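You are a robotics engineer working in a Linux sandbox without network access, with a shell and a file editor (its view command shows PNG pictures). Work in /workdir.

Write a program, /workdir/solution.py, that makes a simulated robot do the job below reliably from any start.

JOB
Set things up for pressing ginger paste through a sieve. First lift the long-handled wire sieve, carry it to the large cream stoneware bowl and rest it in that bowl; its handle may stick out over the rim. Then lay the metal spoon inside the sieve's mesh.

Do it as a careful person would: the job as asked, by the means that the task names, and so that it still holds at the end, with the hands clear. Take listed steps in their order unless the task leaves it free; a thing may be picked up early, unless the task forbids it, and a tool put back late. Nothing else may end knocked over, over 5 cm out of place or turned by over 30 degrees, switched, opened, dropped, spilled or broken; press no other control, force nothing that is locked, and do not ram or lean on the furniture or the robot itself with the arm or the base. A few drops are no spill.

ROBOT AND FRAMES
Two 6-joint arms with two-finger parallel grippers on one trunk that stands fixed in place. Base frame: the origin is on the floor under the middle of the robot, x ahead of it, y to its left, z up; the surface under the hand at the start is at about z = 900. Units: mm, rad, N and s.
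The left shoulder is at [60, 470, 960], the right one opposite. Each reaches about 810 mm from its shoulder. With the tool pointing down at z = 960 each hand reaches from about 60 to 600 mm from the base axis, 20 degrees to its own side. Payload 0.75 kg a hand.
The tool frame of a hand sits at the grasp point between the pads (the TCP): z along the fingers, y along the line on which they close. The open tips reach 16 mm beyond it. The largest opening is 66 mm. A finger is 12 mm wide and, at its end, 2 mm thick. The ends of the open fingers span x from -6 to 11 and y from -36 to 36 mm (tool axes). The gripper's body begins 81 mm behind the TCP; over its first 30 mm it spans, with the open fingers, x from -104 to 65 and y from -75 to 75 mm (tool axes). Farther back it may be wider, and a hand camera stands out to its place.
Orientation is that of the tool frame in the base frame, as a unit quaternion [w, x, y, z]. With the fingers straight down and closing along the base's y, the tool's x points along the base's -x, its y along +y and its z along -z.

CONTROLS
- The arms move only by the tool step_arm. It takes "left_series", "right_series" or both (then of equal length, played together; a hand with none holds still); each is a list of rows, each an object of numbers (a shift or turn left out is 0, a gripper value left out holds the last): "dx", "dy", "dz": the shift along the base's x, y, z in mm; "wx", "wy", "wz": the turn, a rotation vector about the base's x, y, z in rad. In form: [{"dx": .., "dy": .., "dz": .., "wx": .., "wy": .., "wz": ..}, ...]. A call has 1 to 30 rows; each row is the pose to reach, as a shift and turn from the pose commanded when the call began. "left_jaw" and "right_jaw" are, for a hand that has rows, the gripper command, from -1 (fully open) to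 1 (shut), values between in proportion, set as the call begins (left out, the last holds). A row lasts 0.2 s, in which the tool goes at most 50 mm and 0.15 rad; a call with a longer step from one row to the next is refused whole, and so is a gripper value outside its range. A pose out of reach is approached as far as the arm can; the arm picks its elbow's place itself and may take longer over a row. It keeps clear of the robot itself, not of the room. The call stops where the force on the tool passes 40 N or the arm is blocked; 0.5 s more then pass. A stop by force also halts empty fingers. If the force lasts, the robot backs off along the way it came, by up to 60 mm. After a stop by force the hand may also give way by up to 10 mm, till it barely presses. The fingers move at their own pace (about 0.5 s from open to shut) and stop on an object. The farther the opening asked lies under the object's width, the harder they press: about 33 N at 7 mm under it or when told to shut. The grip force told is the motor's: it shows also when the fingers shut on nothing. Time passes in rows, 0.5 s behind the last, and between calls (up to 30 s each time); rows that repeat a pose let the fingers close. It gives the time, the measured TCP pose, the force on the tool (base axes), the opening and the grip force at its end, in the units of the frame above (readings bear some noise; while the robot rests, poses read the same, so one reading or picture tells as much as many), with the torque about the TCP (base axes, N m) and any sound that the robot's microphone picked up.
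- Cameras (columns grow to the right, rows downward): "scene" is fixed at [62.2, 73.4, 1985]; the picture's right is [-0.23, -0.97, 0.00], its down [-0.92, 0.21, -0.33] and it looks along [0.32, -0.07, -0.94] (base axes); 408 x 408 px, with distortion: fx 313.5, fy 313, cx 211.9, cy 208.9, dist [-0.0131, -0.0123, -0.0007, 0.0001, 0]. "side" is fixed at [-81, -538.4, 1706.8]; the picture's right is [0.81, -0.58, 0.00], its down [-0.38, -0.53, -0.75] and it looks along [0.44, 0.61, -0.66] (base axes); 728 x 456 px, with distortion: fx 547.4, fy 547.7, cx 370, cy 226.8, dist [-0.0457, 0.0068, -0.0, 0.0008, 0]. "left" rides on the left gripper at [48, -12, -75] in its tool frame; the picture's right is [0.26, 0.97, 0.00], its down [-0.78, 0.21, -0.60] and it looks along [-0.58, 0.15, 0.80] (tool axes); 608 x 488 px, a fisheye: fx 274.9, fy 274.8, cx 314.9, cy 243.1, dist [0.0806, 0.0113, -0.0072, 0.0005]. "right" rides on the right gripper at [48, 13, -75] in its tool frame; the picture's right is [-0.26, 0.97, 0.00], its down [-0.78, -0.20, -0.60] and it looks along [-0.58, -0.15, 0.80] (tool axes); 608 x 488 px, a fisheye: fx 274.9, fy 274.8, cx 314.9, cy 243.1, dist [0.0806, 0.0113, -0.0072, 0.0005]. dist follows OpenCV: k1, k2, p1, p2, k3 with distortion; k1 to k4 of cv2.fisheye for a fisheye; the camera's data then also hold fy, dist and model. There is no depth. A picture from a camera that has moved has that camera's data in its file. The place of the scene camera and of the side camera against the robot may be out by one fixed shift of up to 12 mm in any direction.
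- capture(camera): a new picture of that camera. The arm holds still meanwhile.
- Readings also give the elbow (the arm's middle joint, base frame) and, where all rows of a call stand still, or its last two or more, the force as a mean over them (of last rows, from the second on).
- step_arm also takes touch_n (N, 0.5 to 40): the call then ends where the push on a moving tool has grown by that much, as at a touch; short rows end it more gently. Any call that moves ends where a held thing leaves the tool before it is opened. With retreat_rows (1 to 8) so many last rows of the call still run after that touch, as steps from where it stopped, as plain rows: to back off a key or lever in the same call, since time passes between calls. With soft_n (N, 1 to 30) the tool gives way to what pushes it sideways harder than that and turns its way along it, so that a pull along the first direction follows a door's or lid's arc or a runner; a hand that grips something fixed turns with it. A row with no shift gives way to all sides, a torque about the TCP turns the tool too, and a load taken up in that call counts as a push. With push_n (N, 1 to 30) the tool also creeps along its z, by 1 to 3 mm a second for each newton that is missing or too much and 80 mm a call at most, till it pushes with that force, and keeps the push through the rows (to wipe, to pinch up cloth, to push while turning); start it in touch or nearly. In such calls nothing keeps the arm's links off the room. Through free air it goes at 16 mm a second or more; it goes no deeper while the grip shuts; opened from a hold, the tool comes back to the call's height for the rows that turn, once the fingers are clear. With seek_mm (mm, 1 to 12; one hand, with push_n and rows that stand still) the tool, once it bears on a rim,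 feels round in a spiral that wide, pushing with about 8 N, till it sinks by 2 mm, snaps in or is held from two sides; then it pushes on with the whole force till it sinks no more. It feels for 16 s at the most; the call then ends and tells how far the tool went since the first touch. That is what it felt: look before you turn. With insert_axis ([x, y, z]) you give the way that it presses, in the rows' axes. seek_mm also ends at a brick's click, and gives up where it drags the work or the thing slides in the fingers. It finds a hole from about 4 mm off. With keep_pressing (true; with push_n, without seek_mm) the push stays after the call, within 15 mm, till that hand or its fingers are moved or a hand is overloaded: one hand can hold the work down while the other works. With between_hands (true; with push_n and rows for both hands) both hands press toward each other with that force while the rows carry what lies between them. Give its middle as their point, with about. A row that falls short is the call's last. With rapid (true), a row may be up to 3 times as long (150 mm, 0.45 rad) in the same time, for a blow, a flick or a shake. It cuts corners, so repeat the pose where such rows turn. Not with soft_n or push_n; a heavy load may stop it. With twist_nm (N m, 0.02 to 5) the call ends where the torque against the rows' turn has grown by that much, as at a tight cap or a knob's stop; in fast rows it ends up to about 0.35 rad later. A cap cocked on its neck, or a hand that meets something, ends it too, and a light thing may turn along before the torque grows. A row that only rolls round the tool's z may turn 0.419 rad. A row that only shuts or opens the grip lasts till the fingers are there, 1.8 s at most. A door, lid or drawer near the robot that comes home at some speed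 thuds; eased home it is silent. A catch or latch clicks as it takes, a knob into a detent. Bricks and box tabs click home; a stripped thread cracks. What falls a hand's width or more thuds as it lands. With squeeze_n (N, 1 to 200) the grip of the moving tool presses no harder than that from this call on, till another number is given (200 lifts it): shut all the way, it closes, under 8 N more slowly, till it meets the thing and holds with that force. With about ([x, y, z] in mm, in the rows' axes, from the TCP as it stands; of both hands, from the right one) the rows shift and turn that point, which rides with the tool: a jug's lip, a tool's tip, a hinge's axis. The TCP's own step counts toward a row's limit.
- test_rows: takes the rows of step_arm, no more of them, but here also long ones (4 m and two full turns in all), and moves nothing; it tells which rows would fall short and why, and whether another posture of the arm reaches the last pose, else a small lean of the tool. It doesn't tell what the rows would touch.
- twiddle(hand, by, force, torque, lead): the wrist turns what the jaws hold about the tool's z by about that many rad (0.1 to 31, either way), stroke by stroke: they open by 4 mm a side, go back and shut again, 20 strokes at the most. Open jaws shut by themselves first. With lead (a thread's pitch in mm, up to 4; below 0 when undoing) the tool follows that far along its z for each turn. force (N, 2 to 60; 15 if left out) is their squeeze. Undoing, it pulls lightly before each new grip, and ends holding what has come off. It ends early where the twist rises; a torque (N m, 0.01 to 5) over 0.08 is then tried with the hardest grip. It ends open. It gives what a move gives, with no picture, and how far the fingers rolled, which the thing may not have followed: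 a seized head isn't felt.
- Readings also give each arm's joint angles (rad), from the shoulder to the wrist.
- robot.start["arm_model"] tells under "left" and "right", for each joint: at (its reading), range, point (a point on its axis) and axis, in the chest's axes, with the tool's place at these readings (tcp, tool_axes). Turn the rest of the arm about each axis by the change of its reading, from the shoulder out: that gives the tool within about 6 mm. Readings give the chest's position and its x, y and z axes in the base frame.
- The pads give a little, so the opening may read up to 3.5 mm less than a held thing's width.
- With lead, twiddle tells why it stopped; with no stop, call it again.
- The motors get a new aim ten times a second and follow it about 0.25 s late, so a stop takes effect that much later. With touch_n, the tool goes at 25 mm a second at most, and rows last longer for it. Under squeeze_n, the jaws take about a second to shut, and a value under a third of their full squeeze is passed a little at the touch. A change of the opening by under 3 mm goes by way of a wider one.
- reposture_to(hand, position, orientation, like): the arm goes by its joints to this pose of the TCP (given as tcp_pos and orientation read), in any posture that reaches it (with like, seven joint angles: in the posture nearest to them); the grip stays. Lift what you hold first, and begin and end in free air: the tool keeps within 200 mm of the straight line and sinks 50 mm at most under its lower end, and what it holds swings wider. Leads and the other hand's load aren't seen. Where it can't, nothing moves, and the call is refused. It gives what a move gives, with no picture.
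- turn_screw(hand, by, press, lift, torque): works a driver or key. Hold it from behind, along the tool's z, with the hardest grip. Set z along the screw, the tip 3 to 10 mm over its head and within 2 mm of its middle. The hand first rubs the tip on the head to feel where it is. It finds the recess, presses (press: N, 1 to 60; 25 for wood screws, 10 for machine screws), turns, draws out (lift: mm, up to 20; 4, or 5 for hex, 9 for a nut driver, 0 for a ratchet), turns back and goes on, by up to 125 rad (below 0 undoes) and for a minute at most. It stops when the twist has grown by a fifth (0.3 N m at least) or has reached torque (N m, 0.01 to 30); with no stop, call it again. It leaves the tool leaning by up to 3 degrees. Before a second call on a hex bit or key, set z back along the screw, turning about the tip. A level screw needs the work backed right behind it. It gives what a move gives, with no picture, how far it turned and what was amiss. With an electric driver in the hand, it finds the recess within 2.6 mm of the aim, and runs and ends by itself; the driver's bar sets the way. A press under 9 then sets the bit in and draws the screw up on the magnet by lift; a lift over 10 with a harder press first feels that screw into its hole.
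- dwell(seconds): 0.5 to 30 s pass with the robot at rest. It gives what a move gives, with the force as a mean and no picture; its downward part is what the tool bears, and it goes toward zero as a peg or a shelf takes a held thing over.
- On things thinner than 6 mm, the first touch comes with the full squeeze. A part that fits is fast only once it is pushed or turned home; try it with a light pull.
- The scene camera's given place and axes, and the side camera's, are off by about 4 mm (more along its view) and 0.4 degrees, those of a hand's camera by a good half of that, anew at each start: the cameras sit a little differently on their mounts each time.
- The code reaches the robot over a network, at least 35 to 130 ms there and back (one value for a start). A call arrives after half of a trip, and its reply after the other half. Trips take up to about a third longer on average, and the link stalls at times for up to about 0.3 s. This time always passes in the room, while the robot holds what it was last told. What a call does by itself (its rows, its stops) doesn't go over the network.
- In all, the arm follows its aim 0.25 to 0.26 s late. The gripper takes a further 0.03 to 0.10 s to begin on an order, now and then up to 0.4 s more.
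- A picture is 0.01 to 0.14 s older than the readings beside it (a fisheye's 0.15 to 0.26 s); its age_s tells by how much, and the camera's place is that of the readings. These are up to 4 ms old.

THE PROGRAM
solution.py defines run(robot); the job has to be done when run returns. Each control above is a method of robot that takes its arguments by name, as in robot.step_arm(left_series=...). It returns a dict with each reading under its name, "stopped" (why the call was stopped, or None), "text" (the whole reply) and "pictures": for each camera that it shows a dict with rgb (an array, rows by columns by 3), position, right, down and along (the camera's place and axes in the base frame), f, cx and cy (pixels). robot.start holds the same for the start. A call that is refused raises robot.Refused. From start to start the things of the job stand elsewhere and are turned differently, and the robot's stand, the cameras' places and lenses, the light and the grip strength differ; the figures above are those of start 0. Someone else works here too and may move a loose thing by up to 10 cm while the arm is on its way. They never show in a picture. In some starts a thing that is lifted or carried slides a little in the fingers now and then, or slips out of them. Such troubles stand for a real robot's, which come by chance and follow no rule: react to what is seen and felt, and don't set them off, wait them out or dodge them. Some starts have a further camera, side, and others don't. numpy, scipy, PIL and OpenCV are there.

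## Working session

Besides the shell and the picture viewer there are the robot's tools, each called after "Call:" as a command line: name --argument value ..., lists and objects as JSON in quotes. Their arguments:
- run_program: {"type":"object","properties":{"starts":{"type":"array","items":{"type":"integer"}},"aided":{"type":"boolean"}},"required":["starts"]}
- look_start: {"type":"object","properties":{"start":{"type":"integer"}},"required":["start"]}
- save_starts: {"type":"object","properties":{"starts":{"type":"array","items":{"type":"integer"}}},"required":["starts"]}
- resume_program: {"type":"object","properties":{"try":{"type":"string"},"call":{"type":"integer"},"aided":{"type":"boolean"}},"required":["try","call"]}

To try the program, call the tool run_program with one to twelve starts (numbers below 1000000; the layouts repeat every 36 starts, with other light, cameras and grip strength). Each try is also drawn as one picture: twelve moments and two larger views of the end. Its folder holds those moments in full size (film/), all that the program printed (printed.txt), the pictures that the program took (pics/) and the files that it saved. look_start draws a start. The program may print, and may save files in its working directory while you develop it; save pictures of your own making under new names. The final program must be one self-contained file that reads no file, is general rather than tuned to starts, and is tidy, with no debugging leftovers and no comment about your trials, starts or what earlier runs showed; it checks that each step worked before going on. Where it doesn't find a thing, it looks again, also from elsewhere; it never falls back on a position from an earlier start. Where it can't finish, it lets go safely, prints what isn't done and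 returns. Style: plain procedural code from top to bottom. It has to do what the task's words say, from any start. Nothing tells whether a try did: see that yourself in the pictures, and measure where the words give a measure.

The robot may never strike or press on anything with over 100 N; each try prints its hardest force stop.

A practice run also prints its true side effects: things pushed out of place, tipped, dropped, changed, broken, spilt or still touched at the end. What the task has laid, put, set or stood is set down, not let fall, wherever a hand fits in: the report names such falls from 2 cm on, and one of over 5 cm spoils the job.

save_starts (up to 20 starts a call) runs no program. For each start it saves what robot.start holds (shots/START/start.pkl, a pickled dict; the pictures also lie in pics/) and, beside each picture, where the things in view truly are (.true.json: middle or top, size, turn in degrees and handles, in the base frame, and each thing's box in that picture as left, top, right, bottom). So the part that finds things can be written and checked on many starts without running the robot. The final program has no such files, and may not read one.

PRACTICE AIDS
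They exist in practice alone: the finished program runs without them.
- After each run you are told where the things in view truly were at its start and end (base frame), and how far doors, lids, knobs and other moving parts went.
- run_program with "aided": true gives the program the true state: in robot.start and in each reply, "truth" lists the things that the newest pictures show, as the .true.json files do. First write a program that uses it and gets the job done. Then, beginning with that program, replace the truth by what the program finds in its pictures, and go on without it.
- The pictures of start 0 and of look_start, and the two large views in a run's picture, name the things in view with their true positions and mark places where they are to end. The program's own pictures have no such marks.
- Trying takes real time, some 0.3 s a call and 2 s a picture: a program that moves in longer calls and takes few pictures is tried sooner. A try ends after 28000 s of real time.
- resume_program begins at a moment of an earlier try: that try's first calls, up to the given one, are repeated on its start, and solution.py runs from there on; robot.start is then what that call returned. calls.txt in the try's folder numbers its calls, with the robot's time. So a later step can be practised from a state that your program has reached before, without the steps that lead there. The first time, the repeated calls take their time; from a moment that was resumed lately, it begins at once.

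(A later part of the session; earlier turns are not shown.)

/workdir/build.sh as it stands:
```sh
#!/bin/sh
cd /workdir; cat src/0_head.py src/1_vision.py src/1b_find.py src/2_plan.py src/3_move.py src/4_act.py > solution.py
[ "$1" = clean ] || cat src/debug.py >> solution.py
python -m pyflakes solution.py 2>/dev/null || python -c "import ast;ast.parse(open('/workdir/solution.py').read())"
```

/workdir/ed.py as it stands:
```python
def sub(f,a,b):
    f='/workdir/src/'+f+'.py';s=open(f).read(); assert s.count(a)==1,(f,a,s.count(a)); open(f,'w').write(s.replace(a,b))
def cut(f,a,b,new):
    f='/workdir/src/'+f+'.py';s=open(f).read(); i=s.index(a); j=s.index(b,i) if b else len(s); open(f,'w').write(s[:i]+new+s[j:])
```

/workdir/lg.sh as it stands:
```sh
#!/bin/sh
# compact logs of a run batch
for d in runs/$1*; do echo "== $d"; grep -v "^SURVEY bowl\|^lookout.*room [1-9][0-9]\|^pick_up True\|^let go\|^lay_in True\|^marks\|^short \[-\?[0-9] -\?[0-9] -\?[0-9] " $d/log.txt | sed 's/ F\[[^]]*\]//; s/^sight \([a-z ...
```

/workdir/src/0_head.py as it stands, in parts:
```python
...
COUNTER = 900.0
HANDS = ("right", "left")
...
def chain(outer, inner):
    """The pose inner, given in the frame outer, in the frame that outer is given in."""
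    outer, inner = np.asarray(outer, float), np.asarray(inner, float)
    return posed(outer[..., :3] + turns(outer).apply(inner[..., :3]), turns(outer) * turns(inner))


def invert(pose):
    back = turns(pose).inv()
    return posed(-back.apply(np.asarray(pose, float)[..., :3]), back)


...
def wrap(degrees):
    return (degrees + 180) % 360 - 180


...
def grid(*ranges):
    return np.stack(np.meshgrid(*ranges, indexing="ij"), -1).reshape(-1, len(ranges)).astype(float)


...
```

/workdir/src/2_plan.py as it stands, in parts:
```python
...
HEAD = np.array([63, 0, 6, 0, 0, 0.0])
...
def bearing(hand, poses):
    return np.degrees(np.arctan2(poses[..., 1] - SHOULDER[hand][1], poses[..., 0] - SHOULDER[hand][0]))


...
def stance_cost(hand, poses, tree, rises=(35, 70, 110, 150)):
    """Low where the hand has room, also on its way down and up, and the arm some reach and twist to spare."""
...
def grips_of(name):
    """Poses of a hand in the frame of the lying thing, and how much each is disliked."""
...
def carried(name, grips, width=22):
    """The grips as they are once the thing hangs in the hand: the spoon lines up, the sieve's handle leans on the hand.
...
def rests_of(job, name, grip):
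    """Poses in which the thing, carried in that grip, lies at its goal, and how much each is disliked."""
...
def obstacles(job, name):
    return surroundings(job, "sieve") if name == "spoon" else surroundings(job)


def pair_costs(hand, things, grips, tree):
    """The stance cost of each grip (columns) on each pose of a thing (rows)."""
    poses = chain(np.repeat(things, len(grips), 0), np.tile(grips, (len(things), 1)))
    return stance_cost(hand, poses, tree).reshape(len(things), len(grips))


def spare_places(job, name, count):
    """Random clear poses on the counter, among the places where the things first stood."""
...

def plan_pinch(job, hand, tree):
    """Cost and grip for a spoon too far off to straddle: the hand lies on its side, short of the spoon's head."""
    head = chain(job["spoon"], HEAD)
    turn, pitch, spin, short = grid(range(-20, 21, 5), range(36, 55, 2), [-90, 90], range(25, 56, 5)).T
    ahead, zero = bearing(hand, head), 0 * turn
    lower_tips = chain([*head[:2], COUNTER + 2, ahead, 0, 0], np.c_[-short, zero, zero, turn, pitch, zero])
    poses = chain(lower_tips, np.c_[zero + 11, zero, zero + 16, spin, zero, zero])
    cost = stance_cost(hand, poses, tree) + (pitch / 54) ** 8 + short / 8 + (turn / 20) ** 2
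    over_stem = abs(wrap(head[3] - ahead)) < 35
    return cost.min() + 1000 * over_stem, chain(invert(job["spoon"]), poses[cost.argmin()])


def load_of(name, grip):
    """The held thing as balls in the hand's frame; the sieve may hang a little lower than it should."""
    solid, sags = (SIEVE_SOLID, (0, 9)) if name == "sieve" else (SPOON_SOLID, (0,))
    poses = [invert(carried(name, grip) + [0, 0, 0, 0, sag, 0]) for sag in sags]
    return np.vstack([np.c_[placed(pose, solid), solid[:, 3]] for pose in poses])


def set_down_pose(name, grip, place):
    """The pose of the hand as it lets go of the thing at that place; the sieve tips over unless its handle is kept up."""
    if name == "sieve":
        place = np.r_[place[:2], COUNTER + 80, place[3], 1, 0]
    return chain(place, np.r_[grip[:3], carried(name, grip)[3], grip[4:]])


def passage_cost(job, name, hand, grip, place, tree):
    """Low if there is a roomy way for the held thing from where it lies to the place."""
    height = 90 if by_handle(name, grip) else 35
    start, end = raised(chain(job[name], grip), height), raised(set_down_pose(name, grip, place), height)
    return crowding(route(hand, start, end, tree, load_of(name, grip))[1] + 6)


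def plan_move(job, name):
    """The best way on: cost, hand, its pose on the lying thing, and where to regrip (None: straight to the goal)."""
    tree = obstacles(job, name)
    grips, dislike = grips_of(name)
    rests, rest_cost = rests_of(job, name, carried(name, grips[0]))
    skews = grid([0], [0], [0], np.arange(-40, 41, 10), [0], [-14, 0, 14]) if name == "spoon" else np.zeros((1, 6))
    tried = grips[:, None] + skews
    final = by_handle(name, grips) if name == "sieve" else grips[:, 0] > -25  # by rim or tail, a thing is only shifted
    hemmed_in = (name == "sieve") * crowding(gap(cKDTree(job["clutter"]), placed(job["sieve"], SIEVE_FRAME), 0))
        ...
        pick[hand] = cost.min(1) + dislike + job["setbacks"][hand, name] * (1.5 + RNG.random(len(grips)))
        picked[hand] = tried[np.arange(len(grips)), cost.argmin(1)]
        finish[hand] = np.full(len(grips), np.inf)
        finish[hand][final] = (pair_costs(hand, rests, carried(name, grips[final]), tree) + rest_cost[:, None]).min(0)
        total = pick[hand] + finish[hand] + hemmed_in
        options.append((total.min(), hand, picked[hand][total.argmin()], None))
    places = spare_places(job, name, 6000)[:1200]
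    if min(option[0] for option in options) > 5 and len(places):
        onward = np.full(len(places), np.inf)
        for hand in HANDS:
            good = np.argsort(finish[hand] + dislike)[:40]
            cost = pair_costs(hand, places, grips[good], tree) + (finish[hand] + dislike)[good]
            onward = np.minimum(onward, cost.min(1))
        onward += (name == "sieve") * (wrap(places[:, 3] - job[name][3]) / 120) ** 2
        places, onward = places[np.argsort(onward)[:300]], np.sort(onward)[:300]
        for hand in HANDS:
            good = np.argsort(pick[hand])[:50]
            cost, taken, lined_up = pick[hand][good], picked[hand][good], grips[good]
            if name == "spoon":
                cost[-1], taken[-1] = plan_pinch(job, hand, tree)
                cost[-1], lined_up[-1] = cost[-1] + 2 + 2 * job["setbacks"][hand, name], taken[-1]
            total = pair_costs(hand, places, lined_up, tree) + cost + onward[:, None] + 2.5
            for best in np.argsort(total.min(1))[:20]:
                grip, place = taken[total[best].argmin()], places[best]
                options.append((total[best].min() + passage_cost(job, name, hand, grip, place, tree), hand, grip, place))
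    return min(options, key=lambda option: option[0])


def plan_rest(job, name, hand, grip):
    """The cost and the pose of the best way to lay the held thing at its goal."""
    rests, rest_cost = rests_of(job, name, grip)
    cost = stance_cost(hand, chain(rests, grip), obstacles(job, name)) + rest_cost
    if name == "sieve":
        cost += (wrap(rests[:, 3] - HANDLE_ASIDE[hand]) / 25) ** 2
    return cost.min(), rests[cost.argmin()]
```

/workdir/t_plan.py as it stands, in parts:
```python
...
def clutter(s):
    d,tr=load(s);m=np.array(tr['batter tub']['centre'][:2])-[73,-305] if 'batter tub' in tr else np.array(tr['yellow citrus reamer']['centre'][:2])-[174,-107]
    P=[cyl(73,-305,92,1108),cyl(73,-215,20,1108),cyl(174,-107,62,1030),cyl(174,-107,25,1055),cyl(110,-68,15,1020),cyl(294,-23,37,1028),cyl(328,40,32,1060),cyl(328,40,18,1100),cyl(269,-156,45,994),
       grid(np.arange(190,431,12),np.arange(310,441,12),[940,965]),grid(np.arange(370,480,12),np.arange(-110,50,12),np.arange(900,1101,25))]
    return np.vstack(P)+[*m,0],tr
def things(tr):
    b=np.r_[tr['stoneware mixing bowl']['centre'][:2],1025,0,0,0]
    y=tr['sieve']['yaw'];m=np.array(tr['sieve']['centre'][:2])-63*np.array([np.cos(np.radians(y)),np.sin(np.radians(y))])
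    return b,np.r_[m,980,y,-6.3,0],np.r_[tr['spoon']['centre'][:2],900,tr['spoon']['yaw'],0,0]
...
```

```bash
cd /workdir; head -30 t_plan.py; cat > t_tmp.py <<'EOF'
from t_plan import *
for s in eval(sys.argv[1]):
    C,tr=clutter(s);b,sv,sp=things(tr)
    job=dict(clutter=C,bowl=b,sieve=sv,spoon=sp,setbacks=Counter())
    job['ground']=np.array([chain(sv,[-60,0,0,0,0,0])[:2],chain(sv,[150,0,0,0,0,0])[:2],b[:2],sp[:2]])
    c,hand,g,via=plan_move(job,'sieve');G=carried('sieve',g)
    _,rest=plan_rest(job,'sieve',hand,G);job['sieve']=rest;rest[2]=997;rest[4]=17
    print(s,'bowl',b,'sieve',rest,'spoon',sp,'ground',job['ground'].ravel())
    tree=obstacles(job,'spoon')
    for h in HANDS:
        c,g=plan_pinch(job,h,tree);print(h,'pinch',c,g,chain(sp,g))
        if c>500: continue
        places=spare_places(job,'spoon',6000)[:1200]
        pc=pair_costs(h,places,g[None],tree)[:,0]
        print('n places',len(places),'pc<10',(pc<10).sum(),np.sort(pc)[:5])
        grips,dislike=grips_of('spoon');rests,rest_cost=rests_of(job,'spoon',carried('spoon',grips[0]));final=grips[:,0]>-25
        onward=np.full(len(places),np.inf)
        for hh in HANDS:
            fin=np.full(len(grips),np.inf);fin[final]=(pair_costs(hh,rests,carried('spoon',grips[final]),tree)+rest_cost[:,None]).min(0)
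            good=np.argsort(fin+dislike)[:40];print(hh,'finish',fin.min())
            onward=np.minimum(onward,(pair_costs(hh,places,grips[good],tree)+(fin+dislike)[good]).min(1))
        tot=pc+onward
        for i in np.argsort(tot)[:6]: print('  ',places[i],'pc %.1f onward %.1f passage %.1f'%(pc[i],onward[i],passage_cost(job,'spoon',h,g,places[i],tree)),set_down_pose('spoon',g,places[i]))
        print('onward<10',(onward<10).sum())
        for i in np.argsort(pc)[:4]: print('  pc',places[i],'pc %.1f onward %.1f passage %.1f'%(pc[i],onward[i],passage_cost(job,'spoon',h,g,places[i],tree)),set_down_pose('spoon',g,places[i]))
EOF
./build.sh; OMP_NUM_THREADS=1 python t_tmp.py "[15,28,22]"
```

```text
import sys,time
from dl import *
from lib0 import load
np.set_printoptions(suppress=True,precision=0,linewidth=190)
def cyl(x,y,r,top): return np.vstack([ring(q,z=z,count=max(6,int(q/1.5)))+[x,y,0] for z in np.arange(top,899,-12) for q in ([r] if z<top else np.arange(r,0,-12))])
def clutter(s):
    d,tr=load(s);m=np.array(tr['batter tub']['centre'][:2])-[73,-305] if 'batter tub' in tr else np.array(tr['yellow citrus reamer']['centre'][:2])-[174,-107]
    P=[cyl(73,-305,92,1108),cyl(73,-215,20,1108),cyl(174,-107,62,1030),cyl(174,-107,25,1055),cyl(110,-68,15,1020),cyl(294,-23,37,1028),cyl(328,40,32,1060),cyl(328,40,18,1100),cyl(269,-156,45,994),
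       grid(np.arange(190,431,12),np.arange(310,441,12),[940,965]),grid(np.arange(370,480,12),np.arange(-110,50,12),np.arange(900,1101,25))]
    return np.vstack(P)+[*m,0],tr
def things(tr):
    b=np.r_[tr['stoneware mixing bowl']['centre'][:2],1025,0,0,0]
    y=tr['sieve']['yaw'];m=np.array(tr['sieve']['centre'][:2])-63*np.array([np.cos(np.radians(y)),np.sin(np.radians(y))])
    return b,np.r_[m,980,y,-6.3,0],np.r_[tr['spoon']['centre'][:2],900,tr['spoon']['yaw'],0,0]
if __name__=='__main__':
  for s in range(36):
    C,tr=clutter(s);b,sv,sp=things(tr)
    tree=cKDTree(np.vstack([C,placed(b,BOWL_WALL)]))
    out='%2d'%s
    for hand in HANDS:
        G=grid([118],[0],[0],[0,180],np.arange(-20,52,4),[0])
        r=clearance(hand,chain(sv,G),tree)
        out+=' | '+hand[0]+' sieve '+''.join(' %d:[%d,%d]'%(f,G[(r>12)&(G[:,3]==f),4].min(),G[(r>12)&(G[:,3]==f),4].max()) for f in(0,180) if ((r>12)&(G[:,3]==f)).any())
    print(out)
    for hand in HANDS:
        G=grid([-80,-60,-40,-20,0,15],[0],[15],np.r_[np.arange(-30,31,10),180+np.arange(-30,31,10)],np.arange(-8,49,4),[0])
        r=clearance(hand,chain(sp,G),tree);i=np.argmax(np.minimum(r,30)-abs(wrap(2*G[:,3]))*.05)
        print('      spoon',hand,'n',(r>12).sum(),'fwd',((r>12)&(G[:,3]<90)).sum(),'best %.0f'%r[i],G[i])
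15 bowl [ 408.  153. 1025.    0.    0.    0.] sieve [ 398.  141.  997. -130.   17.    0.] spoon [646.  28. 900. 155.   0.   0.] ground [ 400.  -57.  400. -266.  408.  153.  646.   28.]
right pinch 5.005404894360102 [ 72.  29.  21. 175.   0.  52.] [568.  32. 921. -30.   0.  52.]
n places 1200 pc<10 125 [0. 0. 0. 0. 0.]
right finish 61.4491519537072
left finish 0.2460073466274057
   [ 431.  -59.  900. -154.    0.    0.] pc 0.1 onward 62.6 passage 0.1 [ 379. -117.  921.   21.    0.   52.]
   [ 438. -126.  900.  173.    0.    0.] pc 0.1 onward 62.7 passage 0.1 [ 363. -146.  921.  -12.    0.   52.]
   [ 440. -131.  900.  173.    0.    0.] pc 0.1 onward 62.7 passage 0.1 [ 365. -151.  921.  -12.    0.   52.]
   [ 452. -132.  900.  164.    0.    0.] pc 0.1 onward 62.7 passage 0.1 [ 374. -141.  921.  -21.    0.   52.]
   [ 450. -146.  900.  167.    0.    0.] pc 0.1 onward 62.7 passage 0.1 [ 373. -159.  921.  -18.    0.   52.]
   [ 467. -156.  900.  155.    0.    0.] pc 0.1 onward 62.7 passage 0.1 [ 389. -152.  921.  -30.    0.   52.]
onward<10 65
  pc [468. -15. 900. 165.   0.   0.] pc 0.1 onward 242.5 passage 1.3 [390. -25. 921. -20.   0.  52.]
  pc [496. -36. 900. 164.   0.   0.] pc 0.1 onward 207.1 passage 0.1 [418. -44. 921. -22.   0.  52.]
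  pc [458. -18. 900. 167.   0.   0.] pc 0.1 onward 249.0 passage 0.6 [381. -31. 921. -18.   0.  52.]
  pc [493. -15. 900. 175.   0.   0.] pc 0.1 onward 260.5 passage 0.1 [419. -38. 921. -10.   0.  52.]
left pinch 154.5167229775866 [122. -12.  21.  92.   0.  52.] [ 540.   91.  921. -113.    0.   52.]
n places 1200 pc<10 0 [60. 61. 61. 63. 63.]
right finish 61.4491519537072
left finish 0.2460073466274057
   [ 463.  -90.  900. -180.    0.    0.] pc 61.2 onward 62.6 passage 6.9 [340. -78. 921. -88.   0.  52.]
   [ 468. -112.  900.  172.    0.    0.] pc 62.9 onward 62.7 passage 9.9 [348. -83. 921. -96.  -0.  52.]
   [ 515. -104.  900.  166.    0.    0.] pc 63.8 onward 62.6 passage 75.5 [ 400.  -62.  921. -103.   -0.   52.]
   [ 441. -157.  900.  169.    0.    0.] pc 65.1 onward 62.7 passage 7.3 [ 324. -121.  921.  -99.   -0.   52.]
   [ 451. -103.  900.  175.    0.    0.] pc 67.0 onward 62.7 passage 6.7 [331. -80. 921. -93.  -0.  52.]
   [466. -98. 900. 149.   0.   0.] pc 71.1 onward 65.7 passage 61.7 [ 368.  -24.  921. -120.   -0.   52.]
onward<10 42
  pc [476. -22. 900. 178.   0.   0.] pc 60.2 onward 217.7 passage 70.9 [354.  -6. 921. -90.  -0.  52.]
  pc [ 473.   -9.  900. -178.    0.    0.] pc 60.7 onward 285.5 passage 107.7 [350.  -2. 921. -86.  -0.  52.]
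  pc [ 463.  -90.  900. -180.    0.    0.] pc 61.2 onward 62.6 passage 6.9 [340. -78. 921. -88.   0.  52.]
  pc [473. -71. 900. 159.   0.   0.] pc 62.9 onward 123.5 passage 64.1 [ 363.  -16.  921. -109.    0.   52.]
28 bowl [ 450.  220. 1025.    0.    0.    0.] sieve [449. 204. 997. -95.  17.   0.] spoon [635.  99. 900. -87.   0.   0.] ground [ 400.   43.  400. -166.  450.  220.  635.   99.]
right pinch 6.246631606598841 [  82.  -25.   20. -142.   -0.  -54.] [615.  15. 920. 131.  -0. -54.]
n places 1200 pc<10 133 [0. 0. 0. 0. 0.]
right finish 485165242.1788862
left finish 0.23641933326484676
   [ 470.   29.  900. -100.    0.    0.] pc 1.3 onward 63.7 passage 3.6 [430. -47. 920. 118.  -0. -54.]
   [ 462.  -11.  900. -106.    0.    0.] pc 0.1 onward 68.3 passage 0.4 [416. -84. 920. 112.  -0. -54.]
   [498.  33. 900. -97.   0.   0.] pc 1.4 onward 67.4 passage 2.1 [463. -46. 920. 121.  -0. -54.]
   [ 473.  -11.  900. -104.    0.    0.] pc 0.1 onward 72.9 passage 0.4 [429. -85. 920. 114.  -0. -54.]
   [ 483.   31.  900. -104.    0.    0.] pc 2.4 onward 81.6 passage 3.8 [439. -43. 920. 115.  -0. -54.]
   [ 429.  -45.  900. -109.    0.    0.] pc 0.1 onward 89.4 passage 1.8 [ 379. -115.  920.  109.   -0.  -54.]
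onward<10 2
  pc [ 441.   40.  900. -125.    0.    0.] pc 0.1 onward 175.3 passage 4.4 [373. -12. 920.  93.  -0. -54.]
  pc [ 473.  -11.  900. -104.    0.    0.] pc 0.1 onward 72.9 passage 0.4 [429. -85. 920. 114.  -0. -54.]
  pc [ 433.   23.  900. -117.    0.    0.] pc 0.1 onward 214.0 passage 6.5 [373. -38. 920. 101.  -0. -54.]
  pc [ 419.   27.  900. -103.    0.    0.] pc 0.1 onward 237.4 passage 5.1 [376. -48. 920. 115.  -0. -54.]
left pinch 63.42500609788655 [ 46. -21.  21. -30.  -0.  40.] [ 617.   52.  921. -117.   -0.   40.]
n places 1200 pc<10 53 [0. 0. 0. 0. 0.]
right finish 485165242.1788862
left finish 0.23641933326484676
   [415. -22. 900. -68.   0.   0.] pc 1.9 onward 58.2 passage 43.5 [413. -72. 921. -98.  -0.  40.]
   [403.   3. 900. -63.   0.   0.] pc 3.1 onward 61.9 passage 43.5 [406. -48. 921. -93.  -0.  40.]
   [403.  39. 900. -79.   0.   0.] pc 1.3 onward 67.8 passage 43.5 [ 391.  -11.  921. -109.   -0.   40.]
   [408.  15. 900. -72.   0.   0.] pc 4.1 onward 68.3 passage 43.5 [ 402.  -36.  921. -102.   -0.   40.]
   [415. -45. 900. -85.   0.   0.] pc 0.5 onward 76.0 passage 43.5 [ 398.  -92.  921. -115.   -0.   40.]
   [403. -49. 900. -92.   0.   0.] pc 0.2 onward 76.8 passage 43.5 [ 380.  -95.  921. -122.   -0.   40.]
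onward<10 1
  pc [ 403.  -93.  900. -113.    0.    0.] pc 0.1 onward 485165243.3 passage 43.5 [ 366. -128.  921. -143.   -0.   40.]
  pc [403. -49. 900. -92.   0.   0.] pc 0.2 onward 76.8 passage 43.5 [ 380.  -95.  921. -122.   -0.   40.]
  pc [ 409.  -96.  900. -116.    0.    0.] pc 0.2 onward 485165243.6 passage 43.5 [ 370. -128.  921. -146.    0.   40.]
  pc [ 417. -100.  900. -111.    0.    0.] pc 0.4 onward 485165243.6 passage 43.5 [ 380. -135.  921. -141.    0.   40.]
22 bowl [ 400.  170. 1025.    0.    0.    0.] sieve [ 389.  159.  997. -135.   17.    0.] spoon [641.   9. 900. 163.   0.   0.] ground [ 350.   -7.  350. -216.  400.  170.  641.    9.]
right pinch 3.608907282508661 [ 77.  25.  21. 151.   0.  44.] [560.   8. 921. -46.   0.  44.]
n places 1200 pc<10 157 [0. 0. 0. 0. 0.]
right finish 70.1121209326804
left finish 0.2353131567016986
   [ 354.  -24.  900. -115.    0.    0.] pc 4.0 onward 9.9 passage 2.0 [ 344. -104.  921.   35.   -0.   44.]
   [ 361.  -40.  900. -124.    0.    0.] pc 4.9 onward 10.4 passage 0.7 [ 339. -118.  921.   27.    0.   44.]
   [ 358.  -17.  900. -127.    0.    0.] pc 0.3 onward 55.7 passage 0.7 [331. -93. 921.  23.   0.  44.]
   [ 373.  -12.  900. -129.    0.    0.] pc 0.3 onward 61.7 passage 2.0 [345. -88. 921.  22.   0.  44.]
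   [ 366.   -5.  900. -128.    0.    0.] pc 0.1 onward 63.1 passage 2.7 [338. -81. 921.  22.   0.  44.]
   [357. -40. 900. -79.   0.   0.] pc 66.8 onward 3.0 passage 5.5 [ 395. -111.  921.   71.    0.   44.]
onward<10 124
  pc [ 378.    4.  900. -143.    0.    0.] pc 0.1 onward 126.6 passage 0.3 [331. -62. 921.   8.  -0.  44.]
  pc [ 413.   29.  900. -144.    0.    0.] pc 0.1 onward 78.1 passage 0.3 [364. -36. 921.   6.  -0.  44.]
  pc [ 406.   24.  900. -140.    0.    0.] pc 0.1 onward 75.3 passage 0.8 [363. -45. 921.  11.  -0.  44.]
  pc [ 423.   26.  900. -145.    0.    0.] pc 0.1 onward 74.6 passage 0.1 [375. -38. 921.   6.   0.  44.]
left pinch 205.18467932817222 [  95.  -14.   21. -118.   -0.  -50.] [554.  51. 921.  45.  -0. -50.]
n places 1200 pc<10 0 [58. 64. 70. 76. 84.]
right finish 70.1121209326804
left finish 0.2353131567016986
   [365. -12. 900. 106.   0.   0.] pc 58.0 onward 65.5 passage 14.9 [353.  84. 921. -12.  -0. -50.]
   [363. -14. 900. 109.   0.   0.] pc 64.2 onward 62.5 passage 17.4 [345.  80. 921.  -9.  -0. -50.]
   [388.  -8. 900. 124.   0.   0.] pc 84.3 onward 77.5 passage 13.9 [347.  78. 921.   6.  -0. -50.]
   [371. -33. 900. 113.   0.   0.] pc 113.7 onward 55.2 passage 22.7 [348.  60. 921.  -6.  -0. -50.]
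   [385. -42. 900. 118.   0.   0.] pc 180.5 onward 8.0 passage 26.0 [353.  49. 921.  -0.  -0. -50.]
   [402. -10. 900. 132.   0.   0.] pc 112.1 onward 95.5 passage 17.4 [349.  71. 921.  14.  -0. -50.]
onward<10 117
  pc [365. -12. 900. 106.   0.   0.] pc 58.0 onward 65.5 passage 14.9 [353.  84. 921. -12.  -0. -50.]
  pc [363. -14. 900. 109.   0.   0.] pc 64.2 onward 62.5 passage 17.4 [345.  80. 921.  -9.  -0. -50.]
  pc [ 356. -195.  900.   95.    0.    0.] pc 70.3 onward 172.0 passage 10.8 [362. -99. 921. -24.  -0. -50.]
  pc [478. -12. 900. 141.   0.   0.] pc 75.6 onward 485165252.0 passage 11.5 [413.  59. 921.  23.  -0. -50.]
```

```bash
cd /workdir; cat > e_tmp.py <<'EOF'
from ed import *
cut('2_plan','def plan_pinch(job, hand, tree):','def load_of(name, grip):','')
sub('2_plan','def plan_move(job, name):','''def pinch_options(job, hand, tree, places, onward):
    """Ways to fetch a spoon too far off to straddle: the hand lies on its side, short of the spoon's head."""
    head = chain(job["spoon"], HEAD)
    turn, pitch, spin, short = grid(range(-20, 21, 5), range(36, 55, 2), [-90, 90], range(25, 56, 5)).T
    ahead, zero = bearing(hand, head), 0 * turn
    if abs(wrap(head[3] - ahead)) < 35:  # the stem lies where the hand would
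        return []
    lower_tips = chain([*head[:2], COUNTER + 2, ahead, 0, 0], np.c_[-short, zero, zero, turn, pitch, zero])
    poses = chain(lower_tips, np.c_[zero + 11, zero, zero + 16, spin, zero, zero])
    cost = stance_cost(hand, poses, tree) + (pitch / 54) ** 8 + short / 8 + (turn / 20) ** 2
    grip = chain(invert(job["spoon"]), poses[cost.argmin()])
    total = cost.min() + pair_costs(hand, places, grip[None], tree)[:, 0] + onward + 2 * job["setbacks"][hand, "spoon"]
    total += (wrap(places[:, 3] - head[3]) / 60) ** 2 + 4.5
    return [(total[best] + passage_cost(job, "spoon", hand, grip, places[best], tree), hand, grip, places[best])
            for best in np.argsort(total)[:10]]


def plan_move(job, name):''')
cut('2_plan','        onward = np.full(len(places), np.inf)','    return min(options, key=lambda option: option[0])','''        onward, regrip = np.full((2, len(places)), np.inf)
        for hand in HANDS:
            good = np.argsort(finish[hand] + dislike)[:40]
            cost = pair_costs(hand, places, grips[good], tree) + dislike[good]
            onward, regrip = np.minimum(onward, (cost + finish[hand][good]).min(1)), np.minimum(regrip, cost.min(1))
        for hand in HANDS if name == "spoon" else ():
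            options += pinch_options(job, hand, tree, places, np.minimum(onward, regrip + 8))
        onward += (name == "sieve") * (wrap(places[:, 3] - job[name][3]) / 120) ** 2
        places, onward = places[np.argsort(onward)[:300]], np.sort(onward)[:300]
        for hand in HANDS:
            good = np.argsort(pick[hand])[:50]
            total = pair_costs(hand, places, grips[good], tree) + pick[hand][good] + onward[:, None] + 2.5
            for best in np.argsort(total.min(1))[:20]:
                grip, place = picked[hand][good[total[best].argmin()]], places[best]
                options.append((total[best].min() + passage_cost(job, name, hand, grip, place, tree), hand, grip, place))
''')
EOF
cat ed.py; python e_tmp.py; ./build.sh; sed -n '/^def plan_move/,/^def plan_rest/p' src/2_plan.py; OMP_NUM_THREADS=1 python t_plan2.py "[15,22,28,2,14,3]"
```

```text
def sub(f,a,b):
    f='/workdir/src/'+f+'.py';s=open(f).read(); assert s.count(a)==1,(f,a,s.count(a)); open(f,'w').write(s.replace(a,b))
def cut(f,a,b,new):
    f='/workdir/src/'+f+'.py';s=open(f).read(); i=s.index(a); j=s.index(b,i) if b else len(s); open(f,'w').write(s[:i]+new+s[j:])
def plan_move(job, name):
    """The best way on: cost, hand, its pose on the lying thing, and where to regrip (None: straight to the goal)."""
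    tree = obstacles(job, name)
    grips, dislike = grips_of(name)
    rests, rest_cost = rests_of(job, name, carried(name, grips[0]))
    skews = grid([0], [0], [0], np.arange(-40, 41, 10), [0], [-14, 0, 14]) if name == "spoon" else np.zeros((1, 6))
    tried = grips[:, None] + skews
    final = by_handle(name, grips) if name == "sieve" else grips[:, 0] > -25  # by rim or tail, a thing is only shifted
    hemmed_in = (name == "sieve") * crowding(gap(cKDTree(job["clutter"]), placed(job["sieve"], SIEVE_FRAME), 0))
    pick, picked, finish, options = {}, {}, {}, []
    for hand in HANDS:
        cost = pair_costs(hand, job[name][None], tried.reshape(-1, 6), tree).reshape(len(grips), -1)
        cost += (skews[:, 3] / 24) ** 2 + (skews[:, 5] / 16) ** 2
        pick[hand] = cost.min(1) + dislike + job["setbacks"][hand, name] * (1.5 + RNG.random(len(grips)))
        picked[hand] = tried[np.arange(len(grips)), cost.argmin(1)]
        finish[hand] = np.full(len(grips), np.inf)
        finish[hand][final] = (pair_costs(hand, rests, carried(name, grips[final]), tree) + rest_cost[:, None]).min(0)
        total = pick[hand] + finish[hand] + hemmed_in
        options.append((total.min(), hand, picked[hand][total.argmin()], None))
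    places = spare_places(job, name, 6000)[:1200]
    if min(option[0] for option in options) > 5 and len(places):
        onward, regrip = np.full((2, len(places)), np.inf)
        for hand in HANDS:
            good = np.argsort(finish[hand] + dislike)[:40]
            cost = pair_costs(hand, places, grips[good], tree) + dislike[good]
            onward, regrip = np.minimum(onward, (cost + finish[hand][good]).min(1)), np.minimum(regrip, cost.min(1))
        for hand in HANDS if name == "spoon" else ():
            options += pinch_options(job, hand, tree, places, np.minimum(onward, regrip + 8))
        onward += (name == "sieve") * (wrap(places[:, 3] - job[name][3]) / 120) ** 2
        places, onward = places[np.argsort(onward)[:300]], np.sort(onward)[:300]
        for hand in HANDS:
            good = np.argsort(pick[hand])[:50]
            total = pair_costs(hand, places, grips[good], tree) + pick[hand][good] + onward[:, None] + 2.5
            for best in np.argsort(total.min(1))[:20]:
                grip, place = picked[hand][good[total[best].argmin()]], places[best]
                options.append((total[best].min() + passage_cost(job, name, hand, grip, place, tree), hand, grip, place))
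    return min(options, key=lambda option: option[0])


def plan_rest(job, name, hand, grip):
15 D=714 22.7s
   sieve 2.8 right s116 y180 t22 room 33 -> rest [-130.   22.    0.] hand [1028.   50.   22.   -0.] room 21
   spoon 17.8 right s72 y175 t0 r52 room 36 -> VIA [ 462. -109.  160.]
   spoon 4.0 right s10 y180 t16 r0 room 38 -> VIA [ 410. -103.  -66.]
   spoon 1.3 left s0 y0 t36 room 29 -> rest [-10. -20.   4.] hand [998.  38.  -1.  -0.] room 38
22 D=725 14.3s
   sieve 4.4 right s116 y180 t22 room 33 -> rest [-135.   19.    0.] hand [1023.   45.   24.    0.] room 15
   spoon 11.0 right s20 y220 t52 r14 room 27 -> VIA [ 353.  -98. -111.]
   spoon 0.9 left s10 y10 t36 room 37 -> rest [  0. -28.   0.] hand [993.  45.  -9.   0.] room 38
28 D=793 16.4s
   sieve 4.6 right s63 y-125 t14 r-19 room 38 -> VIA [ 426.  -16. -171.]
   sieve 0.9 left s116 y180 t25 room 38 -> rest [125.  31.   0.] hand [1044.  -55.   12.    0.] room 38
   spoon 10.2 right s82 y-147 t-0 r-54 room 36 -> VIA [406. -40. -96.]
   spoon 0.5 left s10 y0 t32 room 38 -> rest [  0. -28.   0.] hand [993. -55. -13.  -0.] room 38
 2 D=707 17.1s
   sieve 2.5 right s116 y180 t22 room 33 -> rest [-140.   22.    0.] hand [1028.   40.   21.    0.] room 21
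   spoon 9.1 right s10 y0 t24 r0 room 29 -> VIA [ 410. -126.  -58.]
   spoon 5.0 left s10 y-10 t40 room 12 -> rest [  0. -28.   0.] hand [993.  40.  -5.   0.] room 36
14 D=707 16.2s
   sieve 2.5 right s116 y180 t22 room 33 -> rest [-140.   22.    0.] hand [1028.   40.   21.    0.] room 21
   spoon 18.7 right s0 y10 t44 r14 room 38 -> VIA [ 433. -131.  -65.]
   spoon 6.8 left s-12 y-20 t40 room 12 -> rest [-10. -20.   4.] hand [1005.   28.    3.   -0.] room 31
 3 D=871 8.6s
   sieve 4.4 right s116 y180 t22 r0 room 33 -> VIA [ 450.   61. -158.]
   sieve 0.9 left s116 y180 t22 room 38 -> rest [125.  31.   0.] hand [1044.  -55.   12.    0.] room 38
   spoon 2.0 left s0 y-10 t48 room 28 -> rest [  0. -28.   0.] hand [1000.  -55.    3.    0.] room 28
```

Call:
run_program --starts '[123,2031,2044,130]' --aided true

```text
start 123: the program ran to its end; ended at 976 s after 404 calls; force stops 0; side effects: none; picture: runs/064_start123/film.png
truly, at the start (base frame, mm): sieve middle [400.0, -180.0, 946.0], turned -90.0 degrees; stoneware mixing bowl middle [408.0, 153.0, 962.0], turned 91.0 degrees; spoon middle [646.0, 28.0, 909.0], turned 155.0 degrees; batter tub lid middle [473.0, -485.0, 1105.0], turned -90.0 degrees; batter tub middle [473.0, -485.0, 1003.0], turned -90.0 degrees; yellow citrus reamer middle [574.0, -287.0, 1030.0], turned -90.0 degrees; spare tub lid middle [627.0, -659.0, 1107.0], turned -90.0 degrees; juicer cup middle [566.0, -286.0, 961.0], turned -90.0 degrees; spare tub middle [627.0, -662.0, 1004.0], turned -90.0 degrees
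truly, at the end (base frame, mm): sieve middle [346.0, 85.0, 991.0], turned -132.0 degrees; stoneware mixing bowl middle [407.0, 152.0, 962.0], turned 94.0 degrees; spoon middle [646.0, 28.0, 909.0], turned 155.0 degrees; batter tub lid middle [473.0, -485.0, 1105.0], turned -90.0 degrees; batter tub middle [473.0, -485.0, 1003.0], turned -90.0 degrees; spare tub lid middle [627.0, -659.0, 1107.0], turned -90.0 degrees; yellow citrus reamer middle [574.0, -287.0, 1030.0], turned -90.0 degrees
truly, parts that move: hand soap pump slides from 0 (shut) to 12 (open) mm: -0 at the start, -0 to -0 on the way, -0 at the end; front lid clip turns from 0 (shut) to 110 (open) degrees: 0 at the start, 0 to 0 on the way, 0 at the end; left lid clip turns from 0 (shut) to 110 (open) degrees: 0 at the start, 0 to 0 on the way, 0 at the end
Not done: the spoon is not in the sieve; it did not work out in twenty goes

start 2031: the program ran to its end; ended at 777 s after 350 calls; force stops 0; side effects: none; picture: runs/064_start2031/film.png
truly, at the start (base frame, mm): sieve middle [400.0, -180.0, 946.0], turned -90.0 degrees; stoneware mixing bowl middle [408.0, 153.0, 962.0], turned 91.0 degrees; spoon middle [646.0, 28.0, 909.0], turned 155.0 degrees; batter tub lid middle [473.0, -485.0, 1105.0], turned -90.0 degrees; batter tub middle [473.0, -485.0, 1003.0], turned -90.0 degrees; yellow citrus reamer middle [574.0, -287.0, 1030.0], turned -90.0 degrees; spare tub lid middle [627.0, -659.0, 1107.0], turned -90.0 degrees; juicer cup middle [566.0, -286.0, 961.0], turned -90.0 degrees; spare tub middle [627.0, -662.0, 1004.0], turned -90.0 degrees
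truly, at the end (base frame, mm): sieve middle [348.0, 85.0, 991.0], turned -130.0 degrees; stoneware mixing bowl middle [408.0, 153.0, 962.0], turned 92.0 degrees; spoon middle [368.0, 111.0, 985.0], turned 51.0 degrees; batter tub lid middle [473.0, -485.0, 1105.0], turned -90.0 degrees; batter tub middle [473.0, -485.0, 1003.0], turned -90.0 degrees; spare tub lid middle [627.0, -659.0, 1107.0], turned -90.0 degrees; yellow citrus reamer middle [574.0, -287.0, 1030.0], turned -90.0 degrees
truly, parts that move: hand soap pump slides from 0 (shut) to 12 (open) mm: -0 at the start, -0 to -0 on the way, -0 at the end; front lid clip turns from 0 (shut) to 110 (open) degrees: 0 at the start, 0 to 0 on the way, 0 at the end; left lid clip turns from 0 (shut) to 110 (open) degrees: 0 at the start, 0 to 0 on the way, 0 at the end
Done: the sieve rests in the bowl and the spoon lies in its mesh.

start 2044: the program ran to its end; ended at 183 s after 91 calls; force stops 0; side effects: none; picture: runs/064_start2044/film.png
truly, at the start (base frame, mm): sieve middle [400.0, -80.0, 946.0], turned -90.0 degrees; stoneware mixing bowl middle [450.0, 220.0, 962.0], turned -90.0 degrees; spoon middle [635.0, 99.0, 909.0], turned -87.0 degrees; batter tub lid middle [473.0, -385.0, 1105.0], turned -90.0 degrees; batter tub middle [473.0, -385.0, 1003.0], turned -90.0 degrees; spare tub lid middle [627.0, -559.0, 1107.0], turned -90.0 degrees; spare tub middle [627.0, -562.0, 1004.0], turned -90.0 degrees; yellow citrus reamer middle [574.0, -187.0, 1030.0], turned -90.0 degrees; juicer cup middle [566.0, -186.0, 961.0], turned -90.0 degrees
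truly, at the end (base frame, mm): sieve middle [307.0, -14.0, 913.0], turned 170.0 degrees; stoneware mixing bowl middle [450.0, 220.0, 962.0], turned -90.0 degrees; spoon middle [635.0, 99.0, 909.0], turned -87.0 degrees; batter tub lid middle [473.0, -385.0, 1105.0], turned -90.0 degrees; batter tub middle [473.0, -385.0, 1003.0], turned -90.0 degrees; spare tub lid middle [627.0, -559.0, 1107.0], turned -90.0 degrees; spare tub middle [627.0, -562.0, 1004.0], turned -90.0 degrees
truly, parts that move: hand soap pump slides from 0 (shut) to 12 (open) mm: -0 at the start, -0 to -0 on the way, -0 at the end; front lid clip turns from 0 (shut) to 110 (open) degrees: 0 at the start, 0 to 0 on the way, 0 at the end
Not done: sieve and spoon are not in place; the bowl or the sieve is nowhere to be seen

start 130: the program ran to its end; ended at 400 s after 201 calls; force stops 1, the hardest at 40 N; side effects: none; picture: runs/064_start130/film.png
truly, at the start (base frame, mm): sieve middle [350.0, -130.0, 946.0], turned -90.0 degrees; stoneware mixing bowl middle [400.0, 170.0, 962.0], turned -90.0 degrees; spoon middle [641.0, 9.0, 909.0], turned 163.0 degrees; batter tub lid middle [423.0, -435.0, 1105.0], turned -90.0 degrees; batter tub middle [423.0, -435.0, 1003.0], turned -90.0 degrees; spare tub lid middle [577.0, -609.0, 1107.0], turned -90.0 degrees; spare tub middle [577.0, -612.0, 1004.0], turned -90.0 degrees; yellow citrus reamer middle [524.0, -237.0, 1030.0], turned -90.0 degrees; juicer cup middle [516.0, -236.0, 961.0], turned -90.0 degrees; steel milk jug middle [619.0, -286.0, 947.0], turned -150.0 degrees
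truly, at the end (base frame, mm): sieve middle [328.0, 110.0, 990.0], turned -144.0 degrees; stoneware mixing bowl middle [395.0, 168.0, 962.0], turned -86.0 degrees; spoon middle [350.0, 134.0, 985.0], turned 30.0 degrees; batter tub lid middle [423.0, -435.0, 1105.0], turned -90.0 degrees; batter tub middle [423.0, -435.0, 1003.0], turned -90.0 degrees; spare tub lid middle [577.0, -609.0, 1107.0], turned -90.0 degrees; spare tub middle [577.0, -612.0, 1004.0], turned -90.0 degrees; yellow citrus reamer middle [524.0, -237.0, 1030.0], turned -90.0 degrees
truly, parts that move: hand soap pump slides from 0 (shut) to 12 (open) mm: -0 at the start, -0 to -0 on the way, -0 at the end; front lid clip turns from 0 (shut) to 110 (open) degrees: 0 at the start, 0 to 0 on the way, 0 at the end; left lid clip turns from 0 (shut) to 110 (open) degrees: 0 at the start, 0 to 0 on the way, 0 at the end; back lid clip turns from 0 (shut) to 110 (open) degrees: 0 at the start, 0 to 0 on the way, 0 at the end
Done: the sieve rests in the bowl and the spoon lies in its mesh.
```

```bash
cd /workdir; ./lg.sh 064_start123 | head -90; ./lg.sh 064_start2044
```

```text
== runs/064_start123
SURVEY spoon 0.62 [10 -7 -2 -0]
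PLAN sieve cost 3.1 right [116 0 -7 180 25 0] via None
rest cost 6.1 [401 137 998 -135 22 0] hand [327 63 1028 45 22 -0]
  see bowl 0.67 err [3 -6 -1 -0 0 -1] pic 13
  see sieve 0.46 err [-1 -6 0 -2 2 -1] pic 16
  see sieve 0.29 err [-4 -2 0 0 1 -2] pic 20
SURVEY spoon 0.61 [10 -7 -2 -0]
PLAN sieve cost 10.0 right [14 -81 -14 -165 14 -19] via [411 -101 980 -102 -6 0]
  see sieve 0.41 err [2 -6 0 -0 3 -1] pic 29
  see sieve 0.34 err [2 -4 0 -0 1 -0] pic 33
sq200 in hand [17 -80 -17 -163 12 -17] sieve [982 -92 -9 0] t72 r [312 -197 963 106 21 -20] w4.3 g33
route room 1 top 1174
touch True t89 r [330 -95 962 93 14 -19] w4.1 g33 dz -4
short [0 0 16 0 2 -1] of [330 -95 1180 93 14 -19]
SURVEY spoon 0.60 [10 -7 -2 -0]
PLAN sieve cost 2.6 right [116 0 -7 180 22 0] via None
rest cost 6.1 [401 137 998 -135 22 0] hand [327 63 1028 45 22 -0]
  see bowl 0.67 err [4 -7 -3 1 -0 -0] pic 62
  see sieve 0.44 err [-2 -4 0 -1 1 -3] pic 65
  see sieve 0.44 err [-2 1 0 -0 1 -2] pic 69
light t138 r [386 -214 958 80 28 -1] w22.7 g10
sq200 in hand [114 -1 -11 -180 43 0] sieve [991 -102 15 2] t143 r [386 -214 1011 80 28 -1] w22.1 g33
rest cost 5.7 [401 135 998 -135 22 0] hand [327 62 1029 45 22 -0]
short [-16 -32 1 -2 11 5] of [327 62 1164 45 22 -0]
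follow False 0.66 | 0.62 held [113 2 -8 180 45 -2] pic 82
touch True t163 r [327 61 1043 45 24 1] w22.5 g11 dz 14
SURVEY spoon 0.60 [10 -7 -2 -0]
PLAN spoon cost 18.0 right [71 29 21 176 -0 52] via [442 -128 900 159 0 0]
  see spoon 0.44 err [-6 -10 -3 -2 -1 0] pic 103
  see spoon 0.19 err [-9 7 -2 -2 -4 -6] pic 107
short [3 4 12 0 -0 1] of [531 -19 1180 -32 4 63]
SURVEY spoon 0.61 [10 -7 -2 -0]
PLAN spoon cost 20.0 right [72 29 21 176 0 52] via [437 -136 900 157 0 0]
  see spoon 0.42 err [-5 -12 -2 3 3 2] pic 117
  see spoon 0.21 err [-11 4 -1 -1 -1 2] pic 122
  see spoon 0.18 err [-15 -3 0 -3 1 2] pic 126
SURVEY spoon 0.63 [10 -7 -2 -0]
PLAN spoon cost 22.0 right [72 29 21 176 0 52] via [441 -90 900 160 0 0]
  see spoon 0.43 err [-7 -10 -3 -3 -1 -0] pic 137
  see spoon 0.18 err [-13 1 -2 -4 -0 -2] pic 142
SURVEY spoon 0.61 [10 -7 -2 -0]
PLAN spoon cost 24.0 right [72 29 21 176 -0 52] via [459 -108 900 160 0 0]
  see spoon 0.43 err [-6 -11 -2 -1 1 0] pic 151
  see spoon 0.21 err [-12 3 -3 -3 -0 -3] pic 155
  see spoon 0.19 err [-10 2 0 -3 -2 -4] pic 160
SURVEY spoon 0.62 [10 -7 -2 -0]
PLAN spoon cost 26.1 right [71 29 21 176 0 52] via [446 -128 900 166 0 0]
  see spoon 0.44 err [-6 -12 -2 5 4 3] pic 170
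  see spoon 0.22 err [-12 4 -2 1 0 2] pic 175
  see spoon 0.18 err [-11 1 -1 -5 -3 -4] pic 179
SURVEY spoon 0.62 [10 -7 -2 -0]
PLAN spoon cost 28.0 right [72 29 21 176 0 52] via [440 -101 900 164 0 0]
  see spoon 0.43 err [-8 -11 -2 -1 0 1] pic 190
  see spoon 0.22 err [-9 7 -1 -1 -3 2] pic 195
  see spoon 0.19 err [-8 3 0 -4 -3 -4] pic 200
SURVEY spoon 0.63 [10 -7 -2 -0]
PLAN spoon cost 30.0 right [72 29 21 176 0 52] via [469 -136 900 158 0 0]
  see spoon 0.44 err [-6 -10 -3 -4 -1 -0] pic 210
  see spoon 0.20 err [-7 9 -1 1 -3 -6] pic 215
short [5 4 10 0 0 1] of [529 -18 1180 -31 3 63]
SURVEY spoon 0.63 [10 -7 -2 -0]
PLAN spoon cost 32.1 right [71 29 21 176 -0 52] via [446 -113 900 164 0 0]
  see spoon 0.43 err [-6 -10 -3 2 2 3] pic 225
  see spoon 0.21 err [-11 6 -1 1 -1 1] pic 230
  see spoon 0.19 err [-12 1 -0 -3 -1 -3] pic 234
SURVEY spoon 0.60 [10 -7 -2 -0]
PLAN spoon cost 34.0 right [72 29 21 176 -0 52] via [438 -144 900 162 0 0]
  see spoon 0.42 err [-6 -12 -2 2 2 3] pic 245
  see spoon 0.23 err [-13 0 -1 -4 -2 1] pic 250
  see spoon 0.18 err [-14 -1 0 -3 -1 -4] pic 255
SURVEY spoon 0.61 [10 -7 -2 -0]
PLAN spoon cost 36.0 right [72 29 21 176 -0 52] via [450 -120 900 159 0 0]
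  see spoon 0.44 err [-7 -10 -3 -3 -1 -0] pic 265
  see spoon 0.20 err [-10 6 -2 -0 -1 -2] pic 270
  see spoon 0.18 err [-10 1 -0 -3 -2 -5] pic 275
SURVEY spoon 0.61 [10 -7 -2 -0]
PLAN spoon cost 38.0 right [71 29 21 176 -0 52] via [437 -124 900 160 0 0]
  see spoon 0.45 err [-4 -10 -3 3 3 2] pic 285
  see spoon 0.21 err [-5 12 -1 3 -3 -7] pic 289
  see spoon 0.17 err [-11 1 -1 -4 -0 -1] pic 292
SURVEY spoon 0.61 [10 -7 -2 -0]
PLAN spoon cost 40.0 right [72 29 21 176 -0 52] via [465 -120 900 161 0 0]
  see spoon 0.42 err [-9 -12 -1 4 3 5] pic 303
  see spoon 0.22 err [-12 4 -1 -0 -0 -0] pic 308
  see spoon 0.18 err [-15 -2 -2 -7 -0 -1] pic 311
SURVEY spoon 0.61 [10 -7 -2 -0]
PLAN spoon cost 41.9 right [72 29 21 176 0 52] via [449 -99 900 161 0 0]
  see spoon 0.43 err [-7 -11 -2 2 2 3] pic 322
  see spoon 0.20 err [-11 3 -1 -4 -3 -2] pic 327
== runs/064_start2044
SURVEY spoon 0.43 [-2 2 3 -0]
PLAN sieve cost 4.5 right [63 -53 -14 -125 14 -19] via [401 1 980 -172 -6 0]
  see sieve 0.44 err [-3 -6 0 -1 1 -3] pic 11
  see sieve 0.37 err [-4 -4 0 1 0 -2] pic 15
sq200 in hand [64 -54 -12 -124 16 -17] sieve [981 -91 -7 1] t41 r [344 -81 961 147 19 -23] w2.3 g33
touch True t57 r [329 36 978 63 14 -18] w2.6 g33 dz 11
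SURVEY spoon 0.44 [-2 2 3 -0]
PLAN sieve cost 1.8 left [116 0 -7 180 22 0] via None
rest cost 0.2 [442 246 998 125 31 0] hand [386 327 1044 -55 12 0]
  see bowl 0.53 err [9 4 -2 1 -1 -0] pic 48
  see sieve 0.39 err [11 -0 -4 3 6 3] pic 51
  see sieve 0.31 err [20 -1 -4 2 12 6] pic 55
light t113 l [267 -29 941 5 43 4] w0.3 g0
light t121 l [273 -26 935 5 43 3] w0.0 g26
light t131 l [279 -24 931 5 43 3] w0.0 g26
pick_up False t132 l [279 -24 931 5 43 3] w53.8 g0
END sieve [308 -28 983 163 -67 -30] spoon [635 99 900 -87 0 0] bowl [450 220]
```

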